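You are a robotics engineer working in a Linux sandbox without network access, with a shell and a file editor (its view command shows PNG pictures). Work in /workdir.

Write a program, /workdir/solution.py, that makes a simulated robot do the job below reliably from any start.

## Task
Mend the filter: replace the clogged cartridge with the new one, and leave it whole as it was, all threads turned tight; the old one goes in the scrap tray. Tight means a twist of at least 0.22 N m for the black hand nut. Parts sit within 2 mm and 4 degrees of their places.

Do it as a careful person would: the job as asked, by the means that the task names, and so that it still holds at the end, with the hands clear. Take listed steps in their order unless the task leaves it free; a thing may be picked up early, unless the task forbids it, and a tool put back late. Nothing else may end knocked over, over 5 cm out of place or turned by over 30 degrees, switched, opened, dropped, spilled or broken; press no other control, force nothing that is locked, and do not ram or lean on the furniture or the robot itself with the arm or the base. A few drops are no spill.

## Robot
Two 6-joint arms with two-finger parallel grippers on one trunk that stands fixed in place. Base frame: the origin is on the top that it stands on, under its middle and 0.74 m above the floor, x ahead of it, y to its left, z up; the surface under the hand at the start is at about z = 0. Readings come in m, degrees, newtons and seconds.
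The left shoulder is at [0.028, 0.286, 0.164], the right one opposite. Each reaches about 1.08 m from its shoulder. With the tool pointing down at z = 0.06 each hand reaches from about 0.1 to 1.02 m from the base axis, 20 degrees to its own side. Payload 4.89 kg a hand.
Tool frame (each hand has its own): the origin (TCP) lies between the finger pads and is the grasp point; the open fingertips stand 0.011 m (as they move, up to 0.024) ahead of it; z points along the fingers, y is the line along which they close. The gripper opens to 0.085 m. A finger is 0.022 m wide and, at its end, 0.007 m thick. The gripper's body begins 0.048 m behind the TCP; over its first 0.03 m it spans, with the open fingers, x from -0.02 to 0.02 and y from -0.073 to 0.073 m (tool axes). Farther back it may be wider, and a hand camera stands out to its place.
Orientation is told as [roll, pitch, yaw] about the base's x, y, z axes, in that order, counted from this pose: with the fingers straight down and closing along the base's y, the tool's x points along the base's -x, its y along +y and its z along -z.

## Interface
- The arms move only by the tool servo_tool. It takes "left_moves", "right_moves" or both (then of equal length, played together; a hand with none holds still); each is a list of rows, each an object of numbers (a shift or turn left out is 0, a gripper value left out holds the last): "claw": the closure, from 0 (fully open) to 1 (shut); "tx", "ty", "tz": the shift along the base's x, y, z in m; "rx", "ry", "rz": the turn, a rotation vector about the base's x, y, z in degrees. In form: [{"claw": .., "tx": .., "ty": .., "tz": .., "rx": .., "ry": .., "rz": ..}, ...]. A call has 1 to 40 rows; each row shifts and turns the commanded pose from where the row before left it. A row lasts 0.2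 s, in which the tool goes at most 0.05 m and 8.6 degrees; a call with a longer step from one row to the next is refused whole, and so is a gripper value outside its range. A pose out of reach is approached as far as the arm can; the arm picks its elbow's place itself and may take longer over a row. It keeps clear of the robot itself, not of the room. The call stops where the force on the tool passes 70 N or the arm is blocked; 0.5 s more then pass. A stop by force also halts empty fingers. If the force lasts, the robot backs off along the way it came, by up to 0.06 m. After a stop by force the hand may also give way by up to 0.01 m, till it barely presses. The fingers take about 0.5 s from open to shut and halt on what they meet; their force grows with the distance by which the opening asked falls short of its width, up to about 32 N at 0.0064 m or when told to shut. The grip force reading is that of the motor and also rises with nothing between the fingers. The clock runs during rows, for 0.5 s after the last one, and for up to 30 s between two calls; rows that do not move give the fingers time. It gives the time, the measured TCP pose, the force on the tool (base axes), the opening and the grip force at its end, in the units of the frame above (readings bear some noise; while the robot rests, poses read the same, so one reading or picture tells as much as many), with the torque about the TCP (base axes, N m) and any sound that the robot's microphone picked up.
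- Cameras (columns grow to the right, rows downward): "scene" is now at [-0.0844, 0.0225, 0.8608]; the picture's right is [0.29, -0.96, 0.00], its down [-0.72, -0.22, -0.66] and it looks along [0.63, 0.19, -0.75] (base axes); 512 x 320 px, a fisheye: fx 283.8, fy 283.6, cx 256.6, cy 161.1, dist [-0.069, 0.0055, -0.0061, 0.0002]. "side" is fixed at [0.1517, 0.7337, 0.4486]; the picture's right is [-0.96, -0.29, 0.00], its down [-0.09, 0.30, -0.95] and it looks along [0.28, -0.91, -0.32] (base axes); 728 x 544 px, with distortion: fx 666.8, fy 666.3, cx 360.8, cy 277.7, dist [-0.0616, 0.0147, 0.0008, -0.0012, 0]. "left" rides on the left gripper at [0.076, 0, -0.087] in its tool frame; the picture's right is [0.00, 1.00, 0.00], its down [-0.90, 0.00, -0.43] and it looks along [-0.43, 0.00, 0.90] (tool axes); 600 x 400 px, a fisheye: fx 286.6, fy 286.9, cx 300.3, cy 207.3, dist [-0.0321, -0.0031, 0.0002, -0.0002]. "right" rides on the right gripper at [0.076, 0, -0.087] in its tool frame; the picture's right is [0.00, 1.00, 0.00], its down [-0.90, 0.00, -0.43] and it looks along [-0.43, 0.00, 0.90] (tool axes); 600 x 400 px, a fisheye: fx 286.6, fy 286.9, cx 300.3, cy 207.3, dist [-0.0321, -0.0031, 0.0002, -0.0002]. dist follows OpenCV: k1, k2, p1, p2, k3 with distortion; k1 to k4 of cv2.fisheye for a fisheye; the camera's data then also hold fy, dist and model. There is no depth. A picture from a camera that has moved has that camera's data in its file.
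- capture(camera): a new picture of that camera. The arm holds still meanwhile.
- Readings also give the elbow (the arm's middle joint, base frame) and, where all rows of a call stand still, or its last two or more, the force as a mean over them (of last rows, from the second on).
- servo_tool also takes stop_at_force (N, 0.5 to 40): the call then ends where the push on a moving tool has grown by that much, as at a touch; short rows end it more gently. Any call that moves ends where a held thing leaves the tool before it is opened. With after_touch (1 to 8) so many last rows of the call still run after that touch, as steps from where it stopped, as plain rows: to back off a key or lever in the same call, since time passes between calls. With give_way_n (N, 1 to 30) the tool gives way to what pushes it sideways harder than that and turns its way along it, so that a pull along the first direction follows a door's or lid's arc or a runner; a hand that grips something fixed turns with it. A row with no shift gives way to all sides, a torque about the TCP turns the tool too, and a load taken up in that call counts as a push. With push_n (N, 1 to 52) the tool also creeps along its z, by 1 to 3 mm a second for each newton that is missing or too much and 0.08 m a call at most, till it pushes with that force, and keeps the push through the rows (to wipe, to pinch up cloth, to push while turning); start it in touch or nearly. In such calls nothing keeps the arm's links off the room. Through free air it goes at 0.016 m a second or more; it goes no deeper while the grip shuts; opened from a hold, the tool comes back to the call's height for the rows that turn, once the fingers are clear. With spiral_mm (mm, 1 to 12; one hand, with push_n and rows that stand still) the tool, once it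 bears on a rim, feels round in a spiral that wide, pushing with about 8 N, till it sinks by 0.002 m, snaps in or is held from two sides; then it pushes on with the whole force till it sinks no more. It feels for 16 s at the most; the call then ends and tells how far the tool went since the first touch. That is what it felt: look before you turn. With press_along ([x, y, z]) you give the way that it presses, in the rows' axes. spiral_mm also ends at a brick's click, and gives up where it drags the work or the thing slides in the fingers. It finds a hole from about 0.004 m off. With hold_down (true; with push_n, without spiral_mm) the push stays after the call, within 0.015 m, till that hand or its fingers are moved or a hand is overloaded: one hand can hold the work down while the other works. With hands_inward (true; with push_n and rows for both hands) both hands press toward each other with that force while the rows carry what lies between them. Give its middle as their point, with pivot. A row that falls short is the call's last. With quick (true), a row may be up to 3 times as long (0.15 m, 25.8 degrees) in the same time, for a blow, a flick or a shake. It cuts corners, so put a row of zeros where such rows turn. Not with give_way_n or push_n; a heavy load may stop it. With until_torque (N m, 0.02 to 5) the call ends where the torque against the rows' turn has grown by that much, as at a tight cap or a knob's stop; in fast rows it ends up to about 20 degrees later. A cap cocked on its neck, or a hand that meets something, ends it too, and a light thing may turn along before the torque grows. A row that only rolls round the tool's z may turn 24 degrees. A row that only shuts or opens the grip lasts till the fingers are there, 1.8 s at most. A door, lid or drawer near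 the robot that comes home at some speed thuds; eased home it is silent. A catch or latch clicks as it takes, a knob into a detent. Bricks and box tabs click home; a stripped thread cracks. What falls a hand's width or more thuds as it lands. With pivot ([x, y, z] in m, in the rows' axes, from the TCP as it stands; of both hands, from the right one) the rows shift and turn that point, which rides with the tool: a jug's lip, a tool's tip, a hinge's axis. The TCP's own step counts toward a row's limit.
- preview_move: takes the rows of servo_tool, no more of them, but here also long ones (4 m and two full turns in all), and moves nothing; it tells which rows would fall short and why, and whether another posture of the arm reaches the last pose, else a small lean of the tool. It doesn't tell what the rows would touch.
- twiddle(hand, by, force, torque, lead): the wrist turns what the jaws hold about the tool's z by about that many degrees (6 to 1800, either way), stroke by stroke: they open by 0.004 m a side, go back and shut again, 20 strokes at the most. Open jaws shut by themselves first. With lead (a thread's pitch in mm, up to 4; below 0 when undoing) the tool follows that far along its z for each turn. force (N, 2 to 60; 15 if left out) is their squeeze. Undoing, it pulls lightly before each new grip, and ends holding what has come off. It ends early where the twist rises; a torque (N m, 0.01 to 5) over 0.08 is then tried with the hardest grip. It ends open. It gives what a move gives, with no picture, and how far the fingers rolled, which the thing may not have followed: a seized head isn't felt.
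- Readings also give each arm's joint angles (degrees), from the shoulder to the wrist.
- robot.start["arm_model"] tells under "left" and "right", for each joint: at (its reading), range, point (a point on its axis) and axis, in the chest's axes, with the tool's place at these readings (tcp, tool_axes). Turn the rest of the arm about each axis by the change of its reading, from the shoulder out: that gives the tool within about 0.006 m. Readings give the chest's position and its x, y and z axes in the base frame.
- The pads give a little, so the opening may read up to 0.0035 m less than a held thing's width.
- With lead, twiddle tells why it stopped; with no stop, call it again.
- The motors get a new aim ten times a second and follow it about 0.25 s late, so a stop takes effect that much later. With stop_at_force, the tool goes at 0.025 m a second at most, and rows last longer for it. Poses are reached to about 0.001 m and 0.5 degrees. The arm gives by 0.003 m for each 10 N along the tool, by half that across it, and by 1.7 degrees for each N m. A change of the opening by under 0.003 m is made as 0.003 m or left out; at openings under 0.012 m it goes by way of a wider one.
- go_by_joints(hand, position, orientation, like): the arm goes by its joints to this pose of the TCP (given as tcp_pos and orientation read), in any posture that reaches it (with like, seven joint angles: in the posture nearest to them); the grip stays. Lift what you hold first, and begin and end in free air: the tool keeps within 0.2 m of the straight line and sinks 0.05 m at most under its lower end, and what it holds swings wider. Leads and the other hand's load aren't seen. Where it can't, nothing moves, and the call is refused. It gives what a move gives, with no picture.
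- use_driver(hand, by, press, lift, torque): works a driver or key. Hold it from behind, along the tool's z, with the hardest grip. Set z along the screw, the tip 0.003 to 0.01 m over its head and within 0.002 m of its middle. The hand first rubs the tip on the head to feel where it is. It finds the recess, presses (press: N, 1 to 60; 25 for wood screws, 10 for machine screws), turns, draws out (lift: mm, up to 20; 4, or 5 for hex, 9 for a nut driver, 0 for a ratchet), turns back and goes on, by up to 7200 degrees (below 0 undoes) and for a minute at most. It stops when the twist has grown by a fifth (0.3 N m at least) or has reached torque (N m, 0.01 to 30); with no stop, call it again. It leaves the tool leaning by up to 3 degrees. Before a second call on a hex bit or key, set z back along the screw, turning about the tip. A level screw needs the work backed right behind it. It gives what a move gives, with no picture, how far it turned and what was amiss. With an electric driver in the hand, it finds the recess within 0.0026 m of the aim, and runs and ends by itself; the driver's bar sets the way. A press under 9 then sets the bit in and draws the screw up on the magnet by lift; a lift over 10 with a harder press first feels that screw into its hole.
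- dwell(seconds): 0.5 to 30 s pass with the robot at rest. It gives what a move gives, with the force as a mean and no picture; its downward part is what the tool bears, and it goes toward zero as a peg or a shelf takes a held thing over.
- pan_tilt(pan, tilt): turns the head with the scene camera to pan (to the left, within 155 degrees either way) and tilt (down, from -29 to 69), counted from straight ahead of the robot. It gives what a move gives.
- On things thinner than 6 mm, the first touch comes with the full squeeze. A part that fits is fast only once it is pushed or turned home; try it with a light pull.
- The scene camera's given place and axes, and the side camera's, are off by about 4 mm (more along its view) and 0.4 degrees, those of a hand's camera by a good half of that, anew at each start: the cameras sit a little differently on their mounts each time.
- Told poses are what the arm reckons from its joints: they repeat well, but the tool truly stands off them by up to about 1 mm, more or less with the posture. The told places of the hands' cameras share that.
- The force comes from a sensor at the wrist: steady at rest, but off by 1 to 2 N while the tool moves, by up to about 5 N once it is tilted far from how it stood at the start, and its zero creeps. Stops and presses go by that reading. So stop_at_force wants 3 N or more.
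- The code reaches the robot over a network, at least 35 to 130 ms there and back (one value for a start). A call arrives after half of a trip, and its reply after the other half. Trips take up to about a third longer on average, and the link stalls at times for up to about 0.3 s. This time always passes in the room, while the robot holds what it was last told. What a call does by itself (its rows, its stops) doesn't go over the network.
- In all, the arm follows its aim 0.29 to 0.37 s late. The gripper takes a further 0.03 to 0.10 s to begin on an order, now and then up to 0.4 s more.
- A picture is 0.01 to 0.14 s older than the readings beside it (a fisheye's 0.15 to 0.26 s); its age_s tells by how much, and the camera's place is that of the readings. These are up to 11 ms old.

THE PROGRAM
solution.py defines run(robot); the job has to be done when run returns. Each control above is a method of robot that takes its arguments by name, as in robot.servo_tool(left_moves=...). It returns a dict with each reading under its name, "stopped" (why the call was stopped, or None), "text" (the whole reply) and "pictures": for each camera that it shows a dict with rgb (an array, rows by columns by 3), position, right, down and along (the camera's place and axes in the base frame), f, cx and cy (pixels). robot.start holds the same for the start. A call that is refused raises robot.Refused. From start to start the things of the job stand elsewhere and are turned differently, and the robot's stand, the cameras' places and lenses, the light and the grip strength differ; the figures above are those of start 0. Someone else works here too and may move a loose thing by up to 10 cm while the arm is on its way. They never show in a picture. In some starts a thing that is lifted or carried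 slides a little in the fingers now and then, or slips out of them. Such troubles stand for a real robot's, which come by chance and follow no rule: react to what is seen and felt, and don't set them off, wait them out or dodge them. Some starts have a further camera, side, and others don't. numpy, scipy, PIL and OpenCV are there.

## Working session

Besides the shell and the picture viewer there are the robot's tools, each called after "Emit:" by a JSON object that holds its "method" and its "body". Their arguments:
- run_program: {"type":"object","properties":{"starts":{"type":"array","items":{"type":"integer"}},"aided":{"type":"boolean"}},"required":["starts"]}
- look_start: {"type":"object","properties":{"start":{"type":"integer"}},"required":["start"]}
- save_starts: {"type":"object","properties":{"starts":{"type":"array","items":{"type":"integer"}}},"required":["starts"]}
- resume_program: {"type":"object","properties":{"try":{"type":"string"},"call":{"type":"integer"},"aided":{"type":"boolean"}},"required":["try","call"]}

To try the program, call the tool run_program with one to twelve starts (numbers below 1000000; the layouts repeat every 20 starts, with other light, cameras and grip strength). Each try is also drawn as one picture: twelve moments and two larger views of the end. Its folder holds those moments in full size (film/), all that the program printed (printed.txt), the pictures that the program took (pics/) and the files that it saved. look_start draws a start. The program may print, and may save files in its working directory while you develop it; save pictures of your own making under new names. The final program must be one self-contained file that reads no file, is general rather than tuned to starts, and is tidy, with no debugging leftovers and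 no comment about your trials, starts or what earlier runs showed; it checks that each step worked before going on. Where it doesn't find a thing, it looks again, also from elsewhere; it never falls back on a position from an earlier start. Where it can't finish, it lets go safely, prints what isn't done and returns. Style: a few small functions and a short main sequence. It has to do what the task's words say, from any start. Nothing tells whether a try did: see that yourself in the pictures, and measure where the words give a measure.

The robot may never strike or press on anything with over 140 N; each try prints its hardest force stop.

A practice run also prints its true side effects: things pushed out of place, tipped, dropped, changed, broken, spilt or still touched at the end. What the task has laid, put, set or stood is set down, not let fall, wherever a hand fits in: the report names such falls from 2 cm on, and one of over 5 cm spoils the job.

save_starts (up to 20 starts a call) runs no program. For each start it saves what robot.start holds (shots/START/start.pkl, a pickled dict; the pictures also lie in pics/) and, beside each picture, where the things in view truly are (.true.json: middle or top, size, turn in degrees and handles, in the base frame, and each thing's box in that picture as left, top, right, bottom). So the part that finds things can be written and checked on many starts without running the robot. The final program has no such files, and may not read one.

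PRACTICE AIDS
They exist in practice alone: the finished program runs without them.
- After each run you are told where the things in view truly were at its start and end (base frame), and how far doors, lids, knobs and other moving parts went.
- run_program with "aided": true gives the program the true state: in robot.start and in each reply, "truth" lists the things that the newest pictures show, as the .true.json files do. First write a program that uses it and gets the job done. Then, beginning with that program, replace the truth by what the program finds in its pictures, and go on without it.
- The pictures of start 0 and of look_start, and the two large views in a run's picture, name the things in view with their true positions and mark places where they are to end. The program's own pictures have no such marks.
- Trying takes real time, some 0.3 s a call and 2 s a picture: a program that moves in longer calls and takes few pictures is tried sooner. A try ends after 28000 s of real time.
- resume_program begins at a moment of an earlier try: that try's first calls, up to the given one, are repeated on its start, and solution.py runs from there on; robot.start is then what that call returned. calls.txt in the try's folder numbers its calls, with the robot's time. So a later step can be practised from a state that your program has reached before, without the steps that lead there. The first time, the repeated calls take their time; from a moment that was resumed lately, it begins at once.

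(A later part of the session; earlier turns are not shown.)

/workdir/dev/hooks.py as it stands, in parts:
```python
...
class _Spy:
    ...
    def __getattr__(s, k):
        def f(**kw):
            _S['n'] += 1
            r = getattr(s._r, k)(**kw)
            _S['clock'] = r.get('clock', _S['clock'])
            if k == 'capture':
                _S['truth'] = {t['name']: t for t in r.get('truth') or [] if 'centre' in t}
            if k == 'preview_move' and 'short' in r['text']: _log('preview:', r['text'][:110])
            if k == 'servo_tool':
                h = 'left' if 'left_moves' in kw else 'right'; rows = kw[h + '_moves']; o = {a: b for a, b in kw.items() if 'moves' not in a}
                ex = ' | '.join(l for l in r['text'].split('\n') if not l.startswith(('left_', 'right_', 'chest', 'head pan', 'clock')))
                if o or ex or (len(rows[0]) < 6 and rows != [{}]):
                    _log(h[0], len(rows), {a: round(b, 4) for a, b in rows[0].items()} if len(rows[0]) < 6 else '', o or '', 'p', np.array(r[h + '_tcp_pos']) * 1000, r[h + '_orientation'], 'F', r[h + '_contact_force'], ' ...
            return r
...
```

```bash
cd /workdir && sed -n '/> refit new/,$p' runs/008_start25/log.txt | cut -c1-330 | head -120
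```

```text
 162  277.3  > refit new cartridge
 162  277.3   > pick new cartridge
 162  277.3    > over_part new cartridge
 162  277.3     > survey
 163  280.1      l 10   p [ 259.0 -139.6  379.7] [0.0, 0.0, -0.2] F [0.6, 0.2, -0.2] T [-0.01, 0.09, 0.0] w 0.0851 left joints allow a turn about the tool's z of: [230.0, -110.0]
 164  280.9      l 1 {}  p [ 259.1 -139.5  379.7] [-0.1, 0.0, -0.2] F [0.7, 0.1, -0.2] T [-0.01, 0.09, 0.01] w 0.0851 left joints allow a turn about the tool's z of: [230.0, -110.0]
 166  284.5      l 14   p [260.9 140.3 379.8] [-0.1, 0.0, 0.3] F [0.2, 0.0, -0.1] T [0.01, 0.03, 0.0] w 0.0851 left joints allow a turn about the tool's z of: [200.0, -140.0]
 167  285.4      l 1 {}  p [260.9 140.2 379.8] [-0.1, -0.1, 0.3] F [0.1, 0.3, 0.0] T [-0.03, 0.01, 0.0] w 0.0851 left joints allow a turn about the tool's z of: [200.0, -140.0]
 168  285.4     match new cartridge 0.82 [346.8 -84.5  50.5] ax [0.0 0.0] ERR [ 205.8 -281.5   29.5] tilt 90
 168  285.4     match new cartridge 0.37 [ 40.7 576.2  51.2] ax [0.0 0.0] ERR [-100.3  379.2   30.2] tilt 90
 168  285.4     match new cartridge 0.17 [  60.6 -603.9   50.8] ax [0.0 0.0] ERR [ -80.4 -800.9   29.8] tilt 90
 168  285.4     match new cartridge 0.32 [ 26.0 569.1  51.6] ax [0.0 0.0] ERR [-115.0  372.1   30.6] tilt 90
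 168  285.4     match new cartridge 0.83 [141.7 194.6  21.2] ax (77, 0) ERR [ 0.7 -2.4  0.2] tilt 90
 168  285.4     match new cartridge 0.36 [326.2  83.9  23.5] ax (6, 0) ERR [ 185.2 -113.1    2.5] tilt 90
 168  285.4     match new cartridge 0.83 [140.2 194.9  21.3] ax (79, 0) ERR [-0.8 -2.1  0.3] tilt 90
 168  285.4     match new cartridge 0.73 [145.9 193.5  20.9] ax (72, 0) ERR [ 4.9 -3.5 -0.1] tilt 90
 168  285.4     search new cartridge 5 4.1s
 170  296.0     l 28   p [130.6 148.9  57.5] [-0.1, 45.4, -101.2] F [-3.0, -0.4, -0.3] T [0.12, -0.38, -0.22] w 0.0851 left joints allow a turn about the tool's z of: [150.0, -200.0]
 171  296.8     l 1 {}  p [130.6 149.0  57.9] [-0.1, 45.2, -101.2] F [-2.8, -0.2, -0.3] T [0.11, -0.35, -0.2] w 0.0851 left joints allow a turn about the tool's z of: [150.0, -200.0]
 172  296.8     match new cartridge 0.66 [141.1 195.8  19.4] ax (77, 0) ERR [ 0.1 -1.2 -1.6] tilt 90
 174  298.4     l 3   p [131.3 149.9  55.7] [0.0, 44.7, -102.8] F [-2.6, -0.3, -0.6] T [0.14, -0.35, -0.18] w 0.0851 left joints allow a turn about the tool's z of: [140.0, -200.0]
 175  299.3     l 1 {}  p [131.3 149.8  55.8] [0.0, 44.7, -102.8] F [-2.4, -0.3, -0.6] T [0.13, -0.34, -0.16] w 0.0851 left joints allow a turn about the tool's z of: [140.0, -200.0]
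 176  299.3     match new cartridge 0.71 [141.5 195.9  19.1] ax (77, 0) ERR [ 0.5 -1.1 -1.9] tilt 90
 177  302.4    l 11  {'stop_at_force': 6} p [136.8 177.2  26.6] [0.2, 45.2, -102.6] F [-3.1, -1.0, -0.2] T [0.17, -0.39, -0.2] w 0.0851 left joints allow a turn about the tool's z of: [140.0, -200.0]
 178  303.2    l 1 {}  p [136.7 177.2  26.6] [0.2, 45.2, -102.6] F [-2.8, -0.9, -0.2] T [0.15, -0.37, -0.18] w 0.0851 left joints allow a turn about the tool's z of: [140.0, -200.0]
 179  303.2    match new cartridge 0.52 [141.2 196.6  18.7] ax (77, 0) ERR [ 0.2 -0.4 -2.3] tilt 90
 179  303.2    !! Trouble('the new cartridge is not between the fingers') [ 136.7  177.2   26.6    0.2   45.2 -102.6] 
 179  303.2  > recover
 180  304.4   l 1 {'claw': 0}  p [136.7 177.2  26.6] [0.2, 45.2, -102.6] F [-2.9, -0.9, -0.4] T [0.17, -0.38, -0.18] w 0.0851 left joints allow a turn about the tool's z of: [140.0, -200.0]
 181  305.4   l 2   p [131.0 150.0  54.4] [0.2, 45.2, -102.6] F [-2.6, -0.3, -0.9] T [0.17, -0.34, -0.19] w 0.0851 left joints allow a turn about the tool's z of: [150.0, -200.0]
 181  305.4  > refit new cartridge
 181  305.4   > pick new cartridge
 181  305.4    > over_part new cartridge
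 183  306.7     l 3   p [130.8 149.9  55.7] [-0.1, 44.7, -102.8] F [-2.7, -0.4, -0.9] T [0.18, -0.35, -0.19] w 0.0851 left joints allow a turn about the tool's z of: [140.0, -200.0]
 184  307.6     l 1 {}  p [130.8 149.9  55.7] [-0.1, 44.7, -102.8] F [-2.8, -0.5, -0.8] T [0.17, -0.37, -0.21] w 0.0851 left joints allow a turn about the tool's z of: [140.0, -200.0]
 185  307.6     match new cartridge 0.70 [141.6 195.6  19.2] ax (77, 0) ERR [ 0.6 -1.4 -1.8] tilt 90
 186  310.7    l 11  {'stop_at_force': 6} p [137.2 176.8  26.9] [0.2, 45.2, -102.6] F [-2.6, -0.8, -0.4] T [0.16, -0.34, -0.17] w 0.0851 left joints allow a turn about the tool's z of: [140.0, -200.0]
 187  311.5    l 1 {}  p [137.1 176.7  26.9] [0.2, 45.2, -102.6] F [-2.5, -1.1, -0.5] T [0.2, -0.33, -0.15] w 0.0851 left joints allow a turn about the tool's z of: [140.0, -200.0]
 188  311.5    match new cartridge 0.55 [141.6 196.2  19.2] ax (78, 0) ERR [ 0.6 -0.8 -1.8] tilt 90
 189  313.7    l 1 {'claw': 1}  p [137.1 176.6  27.0] [0.2, 45.2, -102.6] F [-2.5, -0.7, -0.2] T [0.15, -0.34, -0.17] w 0.0416 left joints allow a turn about the tool's z of: [140.0, -200.0]
 189  313.7    > set_down new cartridge
 191  318.0     l 27   p [157.9 124.2 258.1] [-0.1, -21.8, -125.0] F [1.7, 0.3, 0.8] T [-0.02, 0.2, -0.08] w 0.0 left joints allow a turn about the tool's z of: [70.0, -270.0] | heard: thud | stopped in row 19 (left hand): the held thing left the tool; the commanded pose is now the measured one
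 191  318.0     !! Trouble('the new cartridge slipped out of the fingers') [ 157.9  124.2  258.1   -0.1  -21.8 -125.0] 
 191  318.0  > recover new cartridge
 192  319.6   l 5 {}  p [157.9 124.2 258.0] [-0.1, -21.7, -125.0] F [1.6, 0.3, 0.9] T [-0.01, 0.2, -0.08] w 0.0 left joints allow a turn about the tool's z of: [70.0, -270.0]
 193  321.2   l 1 {'claw': 0}  p [157.9 124.2 258.0] [-0.1, -21.7, -125.0] F [1.6, 0.4, 0.8] T [-0.03, 0.2, -0.07] w 0.0851 left joints allow a turn about the tool's z of: [70.0, -270.0]
 194  322.3   l 2   p [166.6 135.7 295.2] [0.0, -21.7, -125.0] F [1.8, 0.1, 0.4] T [-0.02, 0.25, -0.09] w 0.0851 left joints allow a turn about the tool's z of: [70.0, -270.0]
 194  322.3  > refit new cartridge
 194  322.3   > pick new cartridge
 194  322.3    > over_part new cartridge
 194  322.3     > survey
 195  327.3      l 22   p [259.3 140.8 380.8] [-0.3, -0.1, -0.3] F [-0.2, 0.1, -0.3] T [-0.04, -0.03, 0.0] w 0.0851 left joints allow a turn about the tool's z of: [200.0, -140.0]
 196  328.2      l 1 {}  p [259.3 140.9 380.8] [-0.3, -0.1, -0.3] F [-0.2, -0.2, -0.2] T [0.0, -0.03, 0.0] w 0.0851 left joints allow a turn about the tool's z of: [200.0, -140.0]
 198  331.8      l 14   p [ 260.4 -140.3  379.1] [0.3, -0.2, 0.2] F [0.0, 0.1, -0.3] T [-0.01, 0.01, 0.01] w 0.0851 left joints allow a turn about the tool's z of: [230.0, -110.0]
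 199  332.6      l 1 {}  p [ 260.4 -140.2  379.2] [0.3, -0.2, 0.2] F [-0.1, -0.2, -0.4] T [0.02, 0.0, 0.01] w 0.0851 left joints allow a turn about the tool's z of: [230.0, -110.0]
 200  332.6     match new cartridge 0.82 [347.3 -84.6  49.9] ax [0.0 0.0] ERR [ 203.3 -203.6   28.9] tilt 90
 200  332.6     match new cartridge 0.34 [ 43.6 575.2  51.2] ax [0.0 0.0] ERR [-100.4  456.2   30.2] tilt 90
 200  332.6     match new cartridge 0.32 [ 27.6 567.6  51.5] ax [0.0 0.0] ERR [-116.4  448.6   30.5] tilt 90
 200  332.6     match new cartridge 0.20 [  77.3 -545.8   50.5] ax [0.0 0.0] ERR [ -66.7 -664.8   29.5] tilt 90
 200  332.6     match new cartridge 0.71 [144.3 118.3  19.8] ax (60, 0) ERR [ 0.3 -0.7 -1.2] tilt 90
 200  332.6     match new cartridge 0.37 [326.3  83.1  24.1] ax (6, 0) ERR [182.3 -35.9   3.1] tilt 90
 200  332.6     match new cartridge 0.35 [191.5 192.7  27.2] ax (60, 0) ERR [47.5 73.7  6.2] tilt 90
 200  332.6     match new cartridge 0.35 [326.1  69.1  25.1] ax (-179, 0) ERR [182.1 -49.9   4.1] tilt 90
 200  332.6     search new cartridge 5 4.3s
 201  332.6     preview: left hand would fall short: row 10, 11, 12, 13 (row 10: the arm would meet the robot's body; short by 0.052 m 
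 203  344.1     l 31   p [121.4  77.2  55.6] [-0.1, 45.2, -120.2] F [-2.6, -1.1, -0.5] T [0.19, -0.34, -0.11] w 0.0851 left joints allow a turn about the tool's z of: [140.0, -110.0]
 204  344.9     l 1 {}  p [121.3  77.4  56.0] [-0.1, 45.1, -120.2] F [-2.7, -1.1, -0.7] T [0.2, -0.36, -0.12] w 0.0851 left joints allow a turn about the tool's z of: [140.0, -110.0]
 205  344.9     match new cartridge 0.56 [145.2 119.2  17.8] ax (60, 0) ERR [ 1.2  0.2 -3.2] tilt 90
 206  344.9     preview: left hand would fall short: row 14, 15, 16, 17 (row 14: the arm would meet the robot's body; short by 0.064 m 
 208  346.6     l 3   p [121.0  79.0  53.6] [-0.1, 45.1, -120.2] F [-2.4, -1.1, -0.6] T [0.2, -0.34, -0.11] w 0.0851 left joints allow a turn about the tool's z of: [140.0, -60.0]
 209  347.5     l 1 {}  p [121.0  78.9  53.6] [-0.1, 45.1, -120.2] F [-2.4, -1.2, -0.5] T [0.21, -0.32, -0.09] w 0.0851 left joints allow a turn about the tool's z of: [140.0, -60.0]
 210  347.5     match new cartridge 0.52 [145.1 119.0  18.3] ax (60, 0) ERR [ 1.1  0.0 -2.7] tilt 90
 212  354.1     l 28   p [374.0  88.1  61.0] [0.1, 45.2, 5.7] F [1.6, -0.4, 1.7] T [0.05, -0.07, -0.02] w 0.0851 left joints allow a turn about the tool's z of: [190.0, -150.0]
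 213  355.0     l 1 {}  p [374.1  88.2  61.3] [-0.1, 45.0, 5.8] F [1.5, -0.2, 1.5] T [0.04, -0.06, 0.0] w 0.0851 left joints allow a turn about the tool's z of: [190.0, -150.0]
 214  355.0     match new cartridge 0.18 [338.5  94.1  21.7] ax (6, 0) ERR [194.5 -24.9   0.7] tilt 90
 216  358.6     l 13   p [373.4  69.6  60.7] [0.3, 45.3, 0.6] F [1.0, -0.1, 1.8] T [0.02, -0.15, 0.05] w 0.0851 left joints allow a turn about the tool's z of: [190.0, -150.0]
 217  359.4     l 1 {}  p [373.3  69.6  61.0] [0.3, 45.2, 0.6] F [0.9, 0.1, 2.0] T [0.0, -0.16, 0.07] w 0.0851 left joints allow a turn about the tool's z of: [190.0, -150.0]
 218  359.4     match new cartridge 0.13 [341.4  61.4  25.5] ax (-178, 0) ERR [197.4 -57.6   4.5] tilt 90
 218  359.4     > survey
 219  364.4      l 20   p [419.6 100.3 380.5] [0.1, -0.1, 0.1] F [0.1, -0.2, -0.2] T [0.02, 0.0, 0.0] w 0.0851 left joints allow a turn about the tool's z of: [200.0, -150.0]
 220  365.2      l 1 {}  p [419.7 100.3 380.4] [0.1, -0.1, 0.1] F [0.2, -0.4, -0.2] T [0.05, 0.03, 0.0] w 0.0851 left joints allow a turn about the tool's z of: [200.0, -150.0]
 222  368.2      l 11   p [ 419.4 -100.1  379.6] [0.1, -0.1, 0.1] F [0.2, 0.3, 0.1] T [-0.05, 0.04, 0.0] w 0.0851 left joints allow a turn about the tool's z of: [210.0, -130.0]
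 223  369.1      l 1 {}  p [ 419.4 -100.0  379.6] [0.1, -0.1, 0.1] F [0.5, 0.4, 0.1] T [-0.06, 0.09, 0.01] w 0.0851 left joints allow a turn about the tool's z of: [210.0, -130.0]
 224  369.1     match new cartridge 0.89 [347.5 -84.7  49.8] ax [0.0 0.0] ERR [ 203.5 -203.7   28.8] tilt 90
 224  369.1     match new cartridge 0.26 [ 267.9 -598.3   50.7] ax [0.0 0.0] ERR [ 123.9 -717.3   29.7] tilt 90
 224  369.1     match new cartridge 0.31 [ 235.0 -592.8   51.7] ax [0.0 0.0] ERR [  91.0 -711.8   30.7] tilt 90
 224  369.1     match new cartridge 0.18 [ 186.2 -503.1   51.0] ax [0.0 0.0] ERR [  42.2 -622.1   30.0] tilt 90
 224  369.1     match new cartridge 0.57 [244.9  70.3  21.2] ax (7, 0) ERR [100.9 -48.7   0.2] tilt 90
 224  369.1     match new cartridge 0.54 [242.5  89.0  22.2] ax (6, 0) ERR [ 98.5 -30.0   1.2] tilt 90
 224  369.1     match new cartridge 0.57 [244.9  69.2  20.5] ax (-174, 0) ERR [100.9 -49.8  -0.5] tilt 90
 224  369.1     match new cartridge 0.54 [242.1  91.4  21.3] ax (-175, 0) ERR [ 98.1 -27.6   0.3] tilt 90
 224  369.1     search new cartridge 5 3.2s
 225  369.1     preview: left hand would fall short: row 17, 18 (row 17: the arm would meet the robot's body; short by 0.011 m and 0.0 
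 227  377.5     l 22   p [292.1  73.2 124.8] [-0.5, 45.1, 5.3] F [0.4, -0.5, 4.9] T [0.12, -0.26, -0.01] w 0.0851 left joints allow a turn about the tool's z of: [190.0, -150.0] | stops so far: 1, the hardest at 119 N | stopped in row 22 (left hand): the force on the tool passed its limit at 119 N (the readings are from after th
 227  377.5     !! Trouble('the left hand fell short of its aim') [292.1  73.2 124.8  -0.5  45.1   5.3] 
 227  377.5  > recover
 228  378.3   l 1 {'claw': 0}  p [292.1  73.2 124.7] [-0.5, 45.1, 5.4] F [0.5, -0.6, 4.7] T [0.12, -0.24, -0.02] w 0.0851 left joints allow a turn about the tool's z of: [190.0, -150.0] | stops so far: 1, the hardest at 119 N
 229  379.4   l 2   p [320.8  76.4 153.3] [-0.3, 45.5, 5.6] F [1.2, 0.1, 1.6] T [0.0, -0.09, 0.0] w 0.0851 left joints allow a turn about the tool's z of: [190.0, -150.0] | stops so far: 1, the hardest at 119 N
 229  379.4  > refit new cartridge
 229  379.4   > pick new cartridge
 229  379.4    > over_part new cartridge
 229  379.4     > survey
 230  383.4      l 17   p [259.9 139.9 379.4] [-0.1, 0.1, 0.3] F [0.0, -0.1, -0.2] T [0.01, -0.02, 0.01] w 0.0851 left joints allow a turn about the tool's z of: [200.0, -140.0] | stops so far: 1, the hardest at 119 N
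 231  384.3      l 1 {}  p [259.9 139.8 379.4] [-0.1, 0.1, 0.3] F [0.2, -0.1, -0.1] T [0.02, 0.02, 0.0] w 0.0851 left joints allow a turn about the tool's z of: [200.0, -140.0] | stops so far: 1, the hardest at 119 N
 233  387.9      l 14   p [ 259.2 -140.3  379.9] [0.0, -0.4, -0.2] F [0.2, 0.4, -0.3] T [-0.07, 0.03, -0.01] w 0.0851 left joints allow a turn about the tool's z of: [230.0, -110.0] | stops so far: 1, the hardest at 119 N
 234  388.7      l 1 {}  p [ 259.3 -140.2  379.9] [0.0, -0.4, -0.2] F [0.2, 0.5, -0.4] T [-0.08, 0.03, 0.0] w 0.0851 left joints allow a turn about the tool's z of: [230.0, -110.0] | stops so far: 1, the hardest at 119 N
 235  388.7     match new cartridge 0.82 [347.1 -84.7  50.0] ax [0.0 0.0] ERR [ 203.1 -203.7   29.0] tilt 90
 235  388.7     match new cartridge 0.35 [ 32.4 571.9  51.3] ax [0.0 0.0] ERR [-111.6  452.9   30.3] tilt 90
 235  388.7     match new cartridge 0.15 [  47.5 -551.6   51.0] ax [0.0 0.0] ERR [ -96.5 -670.6   30.0] tilt 90
 235  388.7     match new cartridge 0.31 [ 52.3 584.5  51.6] ax [0.0 0.0] ERR [-91.7 465.5  30.6] tilt 90
 235  388.7     match new cartridge 0.68 [144.5 117.9  19.8] ax (60, 0) ERR [ 0.5 -1.1 -1.2] tilt 90
 235  388.7     match new cartridge 0.33 [326.3  83.6  22.0] ax (7, 0) ERR [182.3 -35.4   1.0] tilt 90
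 235  388.7     match new cartridge 0.34 [189.3 194.1  23.7] ax (60, 0) ERR [45.3 75.1  2.7] tilt 90
 235  388.7     match new cartridge 0.32 [326.2  71.2  24.2] ax (-179, 0) ERR [182.2 -47.8   3.2] tilt 90
 235  388.7     search new cartridge 4 4.2s
 236  388.7     preview: left hand would fall short: row 10, 11, 12, 13 (row 10: the arm would meet the robot's body; short by 0.05 m a
 238  400.1     l 31   p [122.2  77.8  56.4] [-0.1, 45.3, -120.5] F [-2.9, -0.8, -0.8] T [0.17, -0.39, -0.16] w 0.0851 left joints allow a turn about the tool's z of: [140.0, -110.0] | stops so far: 1, the hardest at 119 N
 239  401.0     l 1 {}  p [122.2  77.8  56.8] [-0.1, 45.2, -120.5] F [-3.0, -0.8, -0.9] T [0.18, -0.39, -0.16] w 0.0851 left joints allow a turn about the tool's z of: [140.0, -110.0] | stops so far: 1, the hardest at 119 N
 240  401.0     match new cartridge 0.62 [145.4 119.1  17.7] ax (60, 0) ERR [ 1.4  0.1 -3.3] tilt 90
 241  401.0     preview: left hand would fall short: row 15, 16, 17, 18 (row 15: the arm would meet the robot's body; short by 0.063 m 
```

View /workdir/runs/008_start25/film.png

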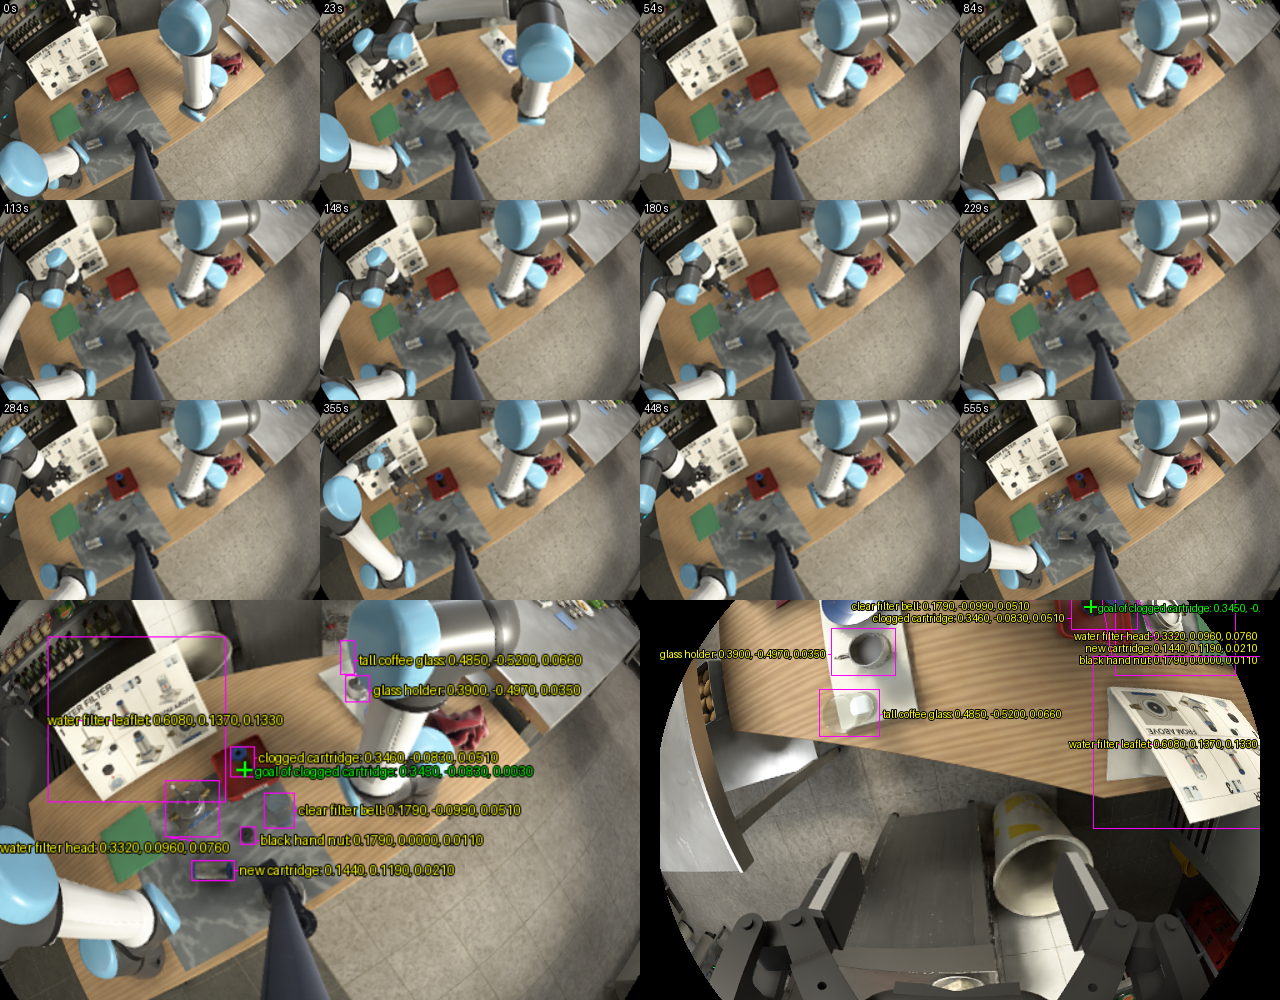

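```bash
cd /workdir && sed -i "s/if not l.startswith(('left_', 'right_', 'chest', 'head pan', 'clock')))/if not l.startswith(('left_', 'right_', 'chest', 'head pan', 'clock', 'left joints', 'right joints', 'stops so far')))/" dev/hooks.py
f() { sed -E 's/(left|right) joints allow[^|]*(\| )?//' $1 | grep -vE '^ *[0-9]+ +[0-9.]+ +[lr] [0-9]+ (\{\})? +p .* w [0-9.]+ *$' | cut -c1-250; }; f runs/008_start18/log.txt | grep -v "'claw': 0.3\|'claw': 1}" | sed -E 's/stop_at_force/saf/; s/ +/ /g'
```

```text
 0 0.0 > prepare
 2 5.5 > change_arms
 3 6.8 > calibrate
 3 6.8 > over_filter
 3 6.8 > survey
 9 16.6 match filter head 0.72 [143.6 -34.3 10.0] ax (-147, 0) ERR [ -0.4 -1.3 -66.0] tilt 0
 9 16.6 match filter head 0.64 [ 62.2 -86.3 10.0] ax (32, 0) ERR [-81.8 -53.3 -66.0] tilt 0
 9 16.6 match filter head 0.53 [417.5 -93.3 10.0] ax (0, 0) ERR [273.5 -60.3 -66.0] tilt 0
 9 16.6 match filter head 0.45 [ 284.8 -542.0 10.0] ax (-134, 0) ERR [ 140.8 -509.0 -66.0] tilt 0
 9 16.6 search filter head 4 2.4s
 12 23.6 match label 1.00 [143.9 -33.1 10.0] ax (-147, 0) ERR [ -0.1 -0.1 -66.0] tilt 0
 30 47.9 cal share 0.88 [142.7 -32.4 144.5] ax [0.0 0.0] ERR [-1.3 0.6 0.5] tilt 0
 30 47.9 match label 0.99 [143.4 -32.8 10.0] ax (-148, 0) ERR [ -0.6 0.2 -66.0] tilt 0
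 30 47.9 mount [ 1.2 -0.4 -1.5 0.9 -1.2 0.0] bias [-0.68, 0.44]
 30 47.9 > change_arms
 31 54.9 > calibrate
 31 54.9 > over_filter
 34 62.2 match label 1.00 [144.0 -31.8 10.0] ax (-147, 0) ERR [ -0.0 1.2 -66.0] tilt 0
 52 86.6 cal share 0.80 [144.1 -31.6 144.5] ax [0.0 0.0] ERR [0.1 1.4 0.5] tilt 0
 52 86.6 match label 1.00 [144.1 -31.7 10.0] ax (-148, 0) ERR [ 0.1 1.3 -66.0] tilt 0
 52 86.6 mount [-0.1 -0.4 2.0 0.6 -1.0 -0.6] bias [-0.02, 0.17]
 52 86.6 > remove nut
 52 86.6 > pick nut
 52 86.6 > take_off nut
 52 86.6 > over_filter
 55 89.3 match label 1.00 [144.4 -31.5 10.0] ax (-148, 0) ERR [ 0.4 1.5 -66.0] tilt 0
 55 89.3 > unscrew
 57 96.0 l 9 {'saf': 6} p [145.7 -31.8 160.1] [0.1, 0.1, 141.7] F [-0.4, -0.3, 0.0] T [0.04, -0.07, 0.02] w 0.0592 
 59 98.7 l 1 {'tz': -0.004} p [144.4 -32.5 160.4] [0.3, 0.2, 141.4] F [-4.1, -0.9, 9.9] T [0.0, 0.05, -0.05] w 0.0372 
 60 104.6 l 26 {'rz': 12, 'tz': 0.0} p [144.0 -32.8 161.4] [0.1, 0.2, 93.3] F [-4.3, -1.1, 12.6] T [0.2, 0.05, -0.03] w 0.0372 
 61 105.5 l 1 {'tz': 0.004} p [144.0 -32.8 161.4] [0.1, 0.2, 93.4] F [-3.3, -4.0, 1.9] T [0.12, -0.03, -0.02] w 0.0372 
 63 110.8 l 1 {'saf': 6} p [145.1 -31.9 161.2] [0.0, -0.3, 141.5] F [-1.1, -0.5, -0.2] T [0.08, -0.17, 0.0] w 0.0601 
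 65 113.4 l 1 {'tz': 0} p [144.1 -32.2 161.6] [0.2, -0.1, 141.6] F [-3.0, -2.5, 0.2] T [0.08, -0.14, 0.01] w 0.0376 
 66 116.7 l 13 {'rz': 24, 'tz': 0.0001} p [144.3 -32.4 162.5] [0.1, 0.0, 93.4] F [-2.8, -3.8, 0.3] T [0.03, 0.06, -0.04] w 0.0376 
 68 122.0 l 1 {'saf': 6} p [144.6 -31.2 162.3] [0.0, 0.4, 141.8] F [-1.0, -0.3, 0.3] T [0.05, -0.15, 0.0] w 0.0592 
 70 124.6 l 1 {'tz': 0} p [143.6 -32.2 162.7] [0.2, 0.4, 141.8] F [-3.5, -5.1, -0.2] T [0.19, -0.08, 0.03] w 0.0376 
 71 127.9 l 13 {'rz': 24, 'tz': 0.0001} p [144.2 -32.2 163.7] [0.2, 0.4, 93.5] F [-0.3, -4.7, -0.8] T [0.2, -0.06, -0.03] w 0.0376 
 73 132.8 l 1 {'saf': 6} p [143.7 -30.9 163.4] [0.0, 0.3, 141.4] F [-0.6, -0.9, 0.0] T [0.14, -0.1, 0.01] w 0.0592 
 75 135.5 l 1 {'tz': 0} p [143.2 -31.4 163.9] [0.2, -0.1, 141.4] F [-3.8, -4.8, 2.9] T [0.07, 0.01, 0.0] w 0.0368 
 76 138.9 l 13 {'rz': 24, 'tz': 0.0001} p [144.1 -31.2 164.9] [0.1, -0.2, 93.5] F [-0.8, -1.3, 0.0] T [0.23, 0.05, -0.05] w 0.0368 
 78 143.8 l 1 {'saf': 6} p [144.1 -31.2 164.5] [0.2, 0.0, 141.7] F [0.1, -0.3, -0.8] T [0.05, 0.0, 0.01] w 0.0595 
 80 146.4 l 1 {'tz': 0} p [143.5 -31.9 164.7] [0.0, -0.1, 141.6] F [-3.7, -3.4, 1.3] T [-0.04, -0.1, -0.02] w 0.038 
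 81 149.8 l 13 {'rz': 24, 'tz': 0.0001} p [144.4 -31.4 165.7] [-0.2, -0.2, 93.3] F [-1.1, -1.1, 0.3] T [0.04, -0.08, -0.04] w 0.038 
 83 154.6 l 1 {'saf': 6} p [144.3 -31.9 165.2] [0.2, 0.1, 141.4] F [-0.3, -0.1, -0.2] T [0.02, -0.05, -0.01] w 0.0595 
 85 157.2 l 1 {'tz': 0} p [144.1 -32.1 165.5] [0.3, 0.1, 141.4] F [-3.9, -0.8, 0.4] T [0.04, -0.05, -0.03] w 0.0372 
 86 160.6 l 13 {'rz': 24, 'tz': 0.0001} p [144.4 -31.7 166.7] [0.3, 0.1, 93.4] F [-0.8, -1.2, -2.1] T [0.04, -0.06, -0.04] w 0.0372 
 88 165.4 l 1 {'saf': 6} p [144.2 -31.0 166.8] [-0.1, 0.0, 141.8] F [-0.2, -0.3, 0.2] T [0.06, -0.05, -0.01] w 0.0601 
 90 167.4 l 1 {'tz': 0} p [143.8 -31.7 167.1] [0.2, 0.1, 141.8] F [-4.0, -3.5, 2.1] T [-0.01, 0.05, 0.02] w 0.0376 
 91 170.8 l 13 {'rz': 24, 'tz': 0.0001} p [144.3 -31.0 168.2] [0.0, 0.3, 93.6] F [-1.0, -1.5, 0.1] T [0.09, -0.11, 0.0] w 0.0376 
 93 175.7 l 1 {'saf': 6} p [144.2 -31.0 167.5] [0.2, 0.0, 141.7] F [-0.1, 0.1, 0.3] T [-0.01, -0.02, 0.0] w 0.0601 
 95 178.3 l 1 {'tz': 0} p [144.5 -31.8 168.0] [0.2, 0.2, 141.7] F [-3.1, -3.9, 0.0] T [-0.07, -0.06, 0.0] w 0.0376 
 96 181.7 l 13 {'rz': 24, 'tz': 0.0001} p [144.5 -31.8 169.1] [-0.1, 0.5, 93.5] F [-0.2, -3.7, -0.5] T [0.0, 0.01, 0.0] w 0.0376 
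 97 183.0 l 3 {'tz': 0.003} p [144.8 -31.5 171.4] [0.0, 0.4, 93.5] F [-2.1, -4.5, -1.7] T [0.02, -0.02, 0.0] w 0.0376 
 99 185.6 > set_down nut
 103 190.2 hold nut [0.88, 0.8, 0.69, 0.76, 0.41] [ 0.3 0.0 -15.5] [-0.4 0.0] -> [ 1.2 0.5 -16.1] [-1.2 0.0] | [320.6 1.0 55.4] ax [-0.3 -0.8] ERR [ 0.6 2.0 -0.6] tilt 0
 105 195.3 l 18 {'saf': 4} p [320.7 -1.4 26.2] [0.2, 1.3, 63.6] F [-0.1, -0.5, 0.3] T [0.05, -0.05, 0.0] w 0.0376 stopped in row 16 (left hand): the force on the tool changed by as much as was asked
 106 196.6 l 1 {'claw': 0} p [320.6 -1.4 26.1] [0.2, 1.3, 63.2] F [-0.6, -0.3, -0.3] T [0.06, -0.09, 0.0] w 0.0852 
 107 197.8 > remove bell
 107 197.8 > pick bell
 107 197.8 > take_off bell
 107 197.8 > over_filter
 110 202.4 match label 1.00 [144.7 -31.2 10.0] ax (-147, 0) ERR [ 0.7 0.8 -66.0] tilt 0
 111 206.7 l 17 {'saf': 6} p [145.2 -31.1 125.5] [0.3, 0.0, 32.6] F [0.5, -0.4, 0.5] T [0.07, 0.05, 0.01] w 0.0852 
 113 210.2 > set_down bell
 117 216.0 hold bell [0.65, 0.56, 0.46, 0.3, 0.33] [ -0.4 0.0 -42.5] [0.0 0.0] -> [ 1.2 0.4 -42.1] [0.6 0.2] | [380.9 -78.9 96.2] ax [0.3 0.3] ERR [1.9 1.1 1.2] tilt 0
 119 221.2 l 19 {'saf': 4} p [379.2 -80.9 94.1] [-0.1, -0.7, 32.6] F [0.1, 0.3, -0.3] T [0.0, 0.01, -0.01] w 0.058 stopped in row 16 (left hand): the force on the tool changed by as much as was asked
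 120 222.3 l 1 {'claw': 0} p [379.2 -80.8 94.0] [-0.1, -0.7, 32.6] F [-0.1, 0.1, -0.5] T [0.0, -0.03, 0.01] w 0.0852 
 121 223.4 > scrap clogged cartridge
 121 223.4 > pick clogged cartridge
 121 223.4 > take_off clogged cartridge
 121 223.4 > over_filter
 124 227.9 match label 1.00 [144.7 -31.3 10.0] ax (-147, 0) ERR [ 0.7 0.7 -66.0] tilt 0
 125 232.4 l 18 {'saf': 6} p [145.1 -31.6 123.2] [0.0, 0.0, 32.6] F [-0.6, -0.2, -0.4] T [0.04, -0.09, 0.0] w 0.0852 
 127 236.3 > find_tray
 131 242.0 > set_down clogged cartridge
 135 246.3 hold clogged cartridge [0.73, 0.73, 0.46, 0.55, 0.32] [ -0.1 0.0 -44.2] [0.0 0.0] -> [ 0.2 0.9 -44.8] [-0.3 -0.1] | [ 332.4 -238.8 94.7] ax [-0.4 0.0] ERR [ 1.4 1.2 -0.3] tilt 0
 137 251.6 l 18 {'saf': 4} p [ 331.8 -241.4 95.1] [-0.1, 0.4, 0.2] F [-0.6, 0.1, 0.0] T [0.02, -0.09, 0.01] w 0.042 stopped in row 17 (left hand): the force on the tool changed by as much as was asked
 138 253.3 l 1 {'claw': 0} p [ 331.8 -241.4 95.1] [-0.1, 0.4, 0.2] F [-0.4, 0.1, -0.5] T [0.0, -0.06, 0.01] w 0.0852 
 139 254.5 > over_part clogged cartridge
 143 256.8 match clogged cartridge 0.85 [ 331.3 -240.5 51.0] ax [0.0 0.0] ERR [ 0.3 1.5 -0.0] tilt 0
 143 256.8 > find_tray
 147 261.2 > refit new cartridge
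 147 261.2 > pick new cartridge
 147 261.2 > over_part new cartridge
 147 261.2 > survey
 153 269.8 match new cartridge 0.80 [343.5 159.0 55.7] ax [0.0 0.0] ERR [-0.5 1.0 -1.3] tilt 0
 153 269.8 match new cartridge 0.82 [ 331.8 -241.4 49.0] ax [0.0 0.0] ERR [ -12.2 -399.4 -8.0] tilt 0
 153 269.8 match new cartridge 0.34 [ 40.0 580.9 51.4] ax [0.0 0.0] ERR [-304.0 422.9 -5.6] tilt 0
 153 269.8 match new cartridge 0.22 [ 54.6 -620.0 51.3] ax [0.0 0.0] ERR [-289.4 -778.0 -5.7] tilt 0
 153 269.8 match new cartridge 0.39 [ 63.9 -75.9 27.6] ax (30, 0) ERR [-280.1 -233.9 -29.4] tilt 0
 153 269.8 match new cartridge 0.39 [ 76.3 -95.0 30.7] ax (32, 0) ERR [-267.7 -253.0 -26.3] tilt 0
 153 269.8 match new cartridge 0.40 [ 57.1 -64.5 27.5] ax (26, 0) ERR [-286.9 -222.5 -29.5] tilt 0
 153 269.8 match new cartridge 0.20 [ 119.9 -590.5 23.4] ax (156, 0) ERR [-224.1 -748.5 -33.6] tilt 0
 153 269.8 search new cartridge 5 3.9s
 157 278.7 match new cartridge 0.81 [343.9 159.5 57.0] ax [0.0 0.0] ERR [-0.1 1.5 0.0] tilt 0
 158 281.7 l 10 {'saf': 6} p [344.0 158.9 99.3] [0.1, 0.1, 0.2] F [-0.2, -0.3, -0.1] T [0.05, -0.04, 0.0] w 0.0852 
 160 282.6 match new cartridge 0.76 [344.2 159.4 56.4] ax [0.0 0.0] ERR [ 0.2 1.4 -0.6] tilt 0
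 161 284.9 > put_on new cartridge
 161 284.9 > over_filter
 164 290.3 match label 1.00 [144.6 -31.4 10.0] ax (-147, 0) ERR [ 0.6 0.6 -66.0] tilt 0
 166 291.5 hold new cartridge [0.71, 0.72, 0.49, 0.54, 0.35] [ 0.3 0.0 -43.0] [-0.1 0.0] -> [ 0.2 0.6 -43.4] [-0.3 0.2] | [144.9 -30.4 219.4] ax [-0.4 -0.1] ERR [ 0.9 1.6 -0.6] tilt 0
 169 302.4 l 40 {'saf': 4} p [145.1 -32.4 158.7] [0.2, 0.3, 32.8] F [-0.5, -0.5, -0.8] T [0.09, -0.08, 0.01] w 0.0412 
 170 306.4 l 17 {'saf': 4} p [145.1 -32.5 121.6] [0.2, 0.3, 32.8] F [-1.0, 0.4, -0.3] T [-0.08, -0.14, 0.02] w 0.0412 stopped in row 17 (left hand): the force on the tool changed by as much as was asked
 171 307.7 l 1 {'claw': 0} p [145.1 -32.5 121.6] [0.2, 0.3, 32.8] F [-1.0, 0.4, -0.2] T [-0.06, -0.15, 0.01] w 0.0852 
 172 308.8 > check_seated new cartridge
 174 311.0 l 1 {'claw': 0.7} p [144.1 -30.4 174.4] [0.0, -0.1, 32.8] F [0.0, -0.5, -0.7] T [0.09, -0.01, -0.02] w 0.0252 
 175 314.1 l 12 {'saf': 4} p [144.4 -32.5 149.3] [0.0, -0.1, 32.8] F [0.7, -0.3, 0.8] T [0.05, 0.1, 0.02] w 0.0252 stopped in row 12 (left hand): the force on the tool changed by as much as was asked
 177 316.4 l 1 {'claw': 0} p [144.5 -30.8 174.4] [0.1, 0.4, 32.8] F [-1.4, -0.4, -0.9] T [0.05, -0.21, -0.01] w 0.0848 
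 177 316.4 > refit bell
 177 316.4 > pick bell
 177 316.4 > over_part bell
 181 321.1 match bell 0.66 [380.7 -79.8 50.0] ax [0.0 0.0] ERR [ 1.7 1.2 -1.0] tilt 0
 182 324.4 l 11 {'saf': 6} p [380.7 -79.8 92.9] [0.0, 0.1, 32.8] F [-0.9, -0.3, -0.4] T [0.06, -0.13, 0.0] w 0.0848 
 184 325.4 match bell 0.65 [380.7 -79.8 52.1] ax [0.0 0.0] ERR [1.7 1.2 1.1] tilt 0
 185 327.5 > put_on bell
 185 327.5 > over_filter
 188 332.7 match label 1.00 [145.3 -31.8 10.0] ax (-147, 0) ERR [ 1.3 0.2 -66.0] tilt 0
 190 333.9 hold bell [0.68, 0.49, 0.55, 0.41, 0.28] [ 0.0 0.0 -40.8] [-0.1 0.0] -> [ -0.5 0.6 -40.5] [ 0.6 -0.3] | [143.3 -31.0 226.1] ax [0.4 0.2] ERR [1.3 1.0 2.1] tilt 0
 193 344.9 l 40 {'saf': 4} p [145.9 -31.9 159.5] [0.0, -0.8, 32.8] F [-0.3, -0.4, -1.4] T [0.06, -0.06, 0.01] w 0.058 
 194 348.7 l 17 {'saf': 4} p [146.2 -31.7 125.7] [0.0, -0.8, 32.8] F [-0.7, -0.3, -0.3] T [0.05, -0.14, 0.02] w 0.058 stopped in row 16 (left hand): the force on the tool changed by as much as was asked
 195 349.8 l 1 {'claw': 0} p [146.2 -31.7 125.7] [0.0, -0.8, 32.8] F [-0.8, -0.5, -0.5] T [0.07, -0.14, 0.02] w 0.0852 
 196 350.9 > check_seated bell
 198 353.2 l 1 {'claw': 0.7} p [145.5 -32.1 182.1] [-0.2, -0.1, 32.8] F [-0.3, -0.6, -1.8] T [0.08, -0.06, -0.02] w 0.0252 
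 199 356.3 l 12 {'saf': 4} p [145.6 -32.1 157.3] [0.1, 0.3, 32.8] F [-0.1, -0.2, 0.2] T [0.03, -0.02, 0.01] w 0.0252 stopped in row 12 (left hand): the force on the tool changed by as much as was asked
 201 358.5 l 1 {'claw': 0} p [145.5 -31.3 183.1] [-0.2, -0.1, 32.8] F [-0.1, -0.6, -1.5] T [0.08, -0.02, -0.02] w 0.0852 
 201 358.5 > fasten nut
 201 358.5 > pick nut
 201 358.5 > over_part nut
 205 363.0 match nut 0.93 [320.4 -0.6 10.7] ax [0.0 0.0] ERR [ 0.4 1.4 -0.3] tilt 0
 206 366.0 l 10 {'saf': 6} p [320.1 -1.0 26.0] [-0.2, 0.1, 32.8] F [-0.5, 0.2, 0.2] T [-0.03, -0.07, 0.0] w 0.0852 
 208 366.9 match nut 0.84 [320.7 -0.7 10.3] ax [0.0 0.0] ERR [ 0.7 1.3 -0.7] tilt 0
 209 369.1 > put_on nut
 209 369.1 > over_filter
 212 373.8 match label 1.00 [144.6 -31.2 10.0] ax (-147, 0) ERR [ 0.6 0.8 -66.0] tilt 0
 214 374.9 hold nut [0.89, 0.65, 0.86, 0.67, 0.8] [ 0.7 -0.0 -15.7] [-0.1 -0.0] -> [ 1.0 1.0 -16.2] [-1.8 -0.0] | [145.9 -30.1 182.2] ax [-1.6 -0.8] ERR [ 0.9 1.9 -0.8] tilt 0
 217 380.4 l 14 {'saf': 4} p [144.4 -31.7 167.4] [0.2, 1.8, 32.8] F [0.2, 0.5, -0.5] T [-0.04, -0.02, 0.02] w 0.0376 stopped in row 14 (left hand): the force on the tool changed by as much as was asked
 218 381.8 l 1 {'claw': 0} p [144.4 -31.7 167.9] [0.1, 1.7, 32.8] F [-0.5, 0.1, -1.1] T [-0.01, -0.08, -0.01] w 0.0852 
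 219 382.9 > screw_on
 219 382.9 > over_filter
 222 385.1 match label 1.00 [144.4 -31.2 10.0] ax (-147, 0) ERR [ 0.4 0.8 -66.0] tilt 0
 224 391.4 l 7 {'saf': 6} p [144.4 -30.9 167.8] [-0.1, -0.4, 93.7] F [-0.1, 0.8, -0.8] T [-0.1, -0.04, 0.01] w 0.0592 
 226 394.0 l 1 {'tz': -0.0015} p [144.0 -31.2 168.2] [0.0, -0.3, 93.6] F [-4.5, 1.5, 4.5] T [-0.03, -0.05, 0.03] w 0.0376 
 227 402.6 l 39 {'rz': -8, 'tz': -0.0} {'until_torque': 0.12} p [143.3 -31.4 167.0] [0.2, -0.5, 141.7] F [-4.3, 0.8, 2.1] T [-0.05, -0.11, 0.04] w 0.0376 
 229 407.8 l 1 {'saf': 6} p [144.6 -31.3 167.0] [0.0, -0.1, 93.5] F [-0.4, 0.8, -1.0] T [-0.11, -0.06, 0.0] w 0.0592 
 231 410.9 l 1 {'tz': -0.0015} p [144.0 -31.5 167.0] [0.1, -0.1, 93.5] F [-2.0, 1.8, 4.0] T [-0.1, -0.01, -0.01] w 0.0376 
 232 421.0 l 39 {'rz': -8, 'tz': -0.0} {'until_torque': 0.12} p [143.8 -31.5 165.7] [0.2, -0.2, 141.6] F [-5.1, 0.1, 2.3] T [0.08, -0.07, 0.03] w 0.0376 
 234 426.3 l 1 {'saf': 6} p [144.5 -31.7 165.0] [0.0, 0.2, 93.3] F [-0.7, -0.5, -0.7] T [0.08, -0.11, 0.0] w 0.0605 
 236 428.3 l 1 {'tz': -0.0015} p [143.8 -31.8 165.6] [0.1, 0.4, 93.3] F [-1.1, -3.3, 1.2] T [0.02, -0.01, -0.04] w 0.0372 
 237 439.2 l 39 {'rz': -8, 'tz': -0.0} {'until_torque': 0.12} p [144.1 -31.8 164.4] [0.1, 0.4, 141.6] F [-0.5, -0.8, -1.2] T [0.12, -0.06, 0.03] w 0.0368 
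 239 444.1 l 1 {'saf': 6} p [144.1 -31.2 163.9] [0.1, 0.2, 93.3] F [-0.8, 0.0, -1.0] T [0.02, -0.13, 0.0] w 0.0595 
 241 446.8 l 1 {'tz': -0.0015} p [143.9 -31.3 164.1] [0.1, 0.3, 93.3] F [-4.8, 0.5, 1.8] T [0.01, -0.14, 0.02] w 0.038 
 242 455.3 l 39 {'rz': -8, 'tz': -0.0} {'until_torque': 0.12} p [143.7 -31.6 163.1] [0.0, -0.2, 141.6] F [-4.2, -1.2, -0.3] T [0.07, -0.16, 0.04] w 0.038 
 244 460.1 l 1 {'saf': 6} p [143.9 -30.8 162.9] [-0.1, 0.1, 93.5] F [-0.1, -0.2, -0.3] T [0.04, -0.04, -0.01] w 0.0595 
 246 463.0 l 1 {'tz': -0.0015} p [144.0 -30.9 163.2] [0.0, 0.1, 93.5] F [-0.6, 1.3, 4.5] T [0.06, 0.01, 0.01] w 0.0372 
 247 471.5 l 39 {'rz': -8, 'tz': -0.0} {'until_torque': 0.12} p [143.3 -31.1 162.1] [-0.1, -0.1, 141.4] F [-3.6, -0.8, 3.1] T [0.32, -0.05, 0.03] w 0.0372 
 249 476.8 l 1 {'saf': 6} p [144.3 -31.1 161.8] [0.2, 0.1, 93.3] F [-0.3, -0.6, -0.8] T [0.09, -0.06, 0.0] w 0.0595 
 251 479.5 l 1 {'tz': -0.0015} p [144.0 -31.3 162.0] [-0.1, 0.1, 93.6] F [-0.9, -3.7, 1.3] T [0.11, -0.08, -0.03] w 0.0376 
 252 488.0 l 39 {'rz': -8, 'tz': -0.0} {'until_torque': 0.12} p [143.7 -31.5 160.7] [0.0, -0.1, 141.6] F [-3.5, -3.6, 1.0] T [0.07, 0.03, 0.02] w 0.0376 
 254 493.2 l 1 {'saf': 6} p [143.8 -31.5 160.6] [0.0, -0.1, 93.6] F [0.0, -0.3, -0.8] T [0.05, 0.0, -0.01] w 0.0592 
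 256 495.9 l 1 {'tz': -0.0015} p [143.8 -31.5 160.9] [0.0, -0.1, 93.6] F [-0.9, 1.2, 4.5] T [0.07, -0.02, 0.0] w 0.0376 
 257 504.2 l 39 {'rz': -8, 'tz': -0.0} {'until_torque': 0.12} p [143.7 -31.5 159.9] [0.0, -0.1, 160.1] F [-0.6, -0.2, -1.0] T [-0.17, -0.12, -0.16] w 0.0376 stopped in row 39 (left hand): the torque grew by the amount asked; the commanded pose is
 257 504.2 > tighten
 258 505.5 l 2 {'tz': 0.0015} p [143.6 -31.8 161.7] [0.0, -0.1, 160.3] F [-0.1, 0.5, -0.4] T [-0.07, -0.03, -0.02] w 0.0592 
 261 512.1 l 1 {'tz': -0.004} p [143.9 -31.9 161.6] [-0.1, 0.1, -62.2] F [-1.3, 2.5, 9.4] T [-0.06, 0.12, -0.03] w 0.0376 
 262 513.4 l 3 {'rz': -5.0} p [144.0 -32.3 161.2] [-0.1, -0.1, -66.8] F [-1.5, 1.9, 9.6] T [-0.02, -0.03, 0.08] w 0.0372 
 263 514.7 l 3 {'rz': -5.0} p [144.1 -31.8 160.8] [-0.2, -0.1, -71.8] F [-1.8, 1.6, 8.8] T [0.21, -0.21, 0.1] w 0.0368 
 264 516.0 l 3 {'rz': -5.0} p [144.1 -31.9 160.8] [-0.3, -0.1, -76.5] F [-2.1, 2.8, 7.4] T [-0.01, -0.07, 0.33] w 0.0368 
 265 518.0 l 2 {'rz': 1} p [144.1 -31.8 160.7] [-0.3, -0.1, -76.1] F [-0.2, 1.3, -1.1] T [0.04, -0.33, -0.08] w 0.0368 
 266 521.0 l 1 {'claw': 0} p [144.3 -31.9 159.7] [-0.3, -0.1, -76.1] F [-0.8, -0.3, -0.9] T [0.05, -0.13, 0.0] w 0.0852 
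 267 522.2 > over_filter
 270 527.5 match label 1.00 [144.7 -31.1 10.0] ax (-148, 0) ERR [ 0.7 0.9 -66.0] tilt 0
 272 528.7 refine nut 0.92 [144.4 -30.5 144.5] ax [0.0 0.0] ERR [ 0.4 1.5 -0.5] tilt 0
 272 528.7 > scrap clogged cartridge
 272 528.7 > over_part clogged cartridge
 276 533.8 match clogged cartridge 0.84 [ 331.2 -240.4 51.2] ax [0.0 0.0] ERR [0.2 1.6 0.2] tilt 0
 276 533.8 > find_tray
 281 539.3 l 1 {'claw': 0} p [ 372.6 -238.8 320.1] [0.1, -0.1, 0.1] F [-0.7, -0.6, -0.1] T [0.09, -0.11, 0.0] w 0.0852 
 283 546.4 END
```

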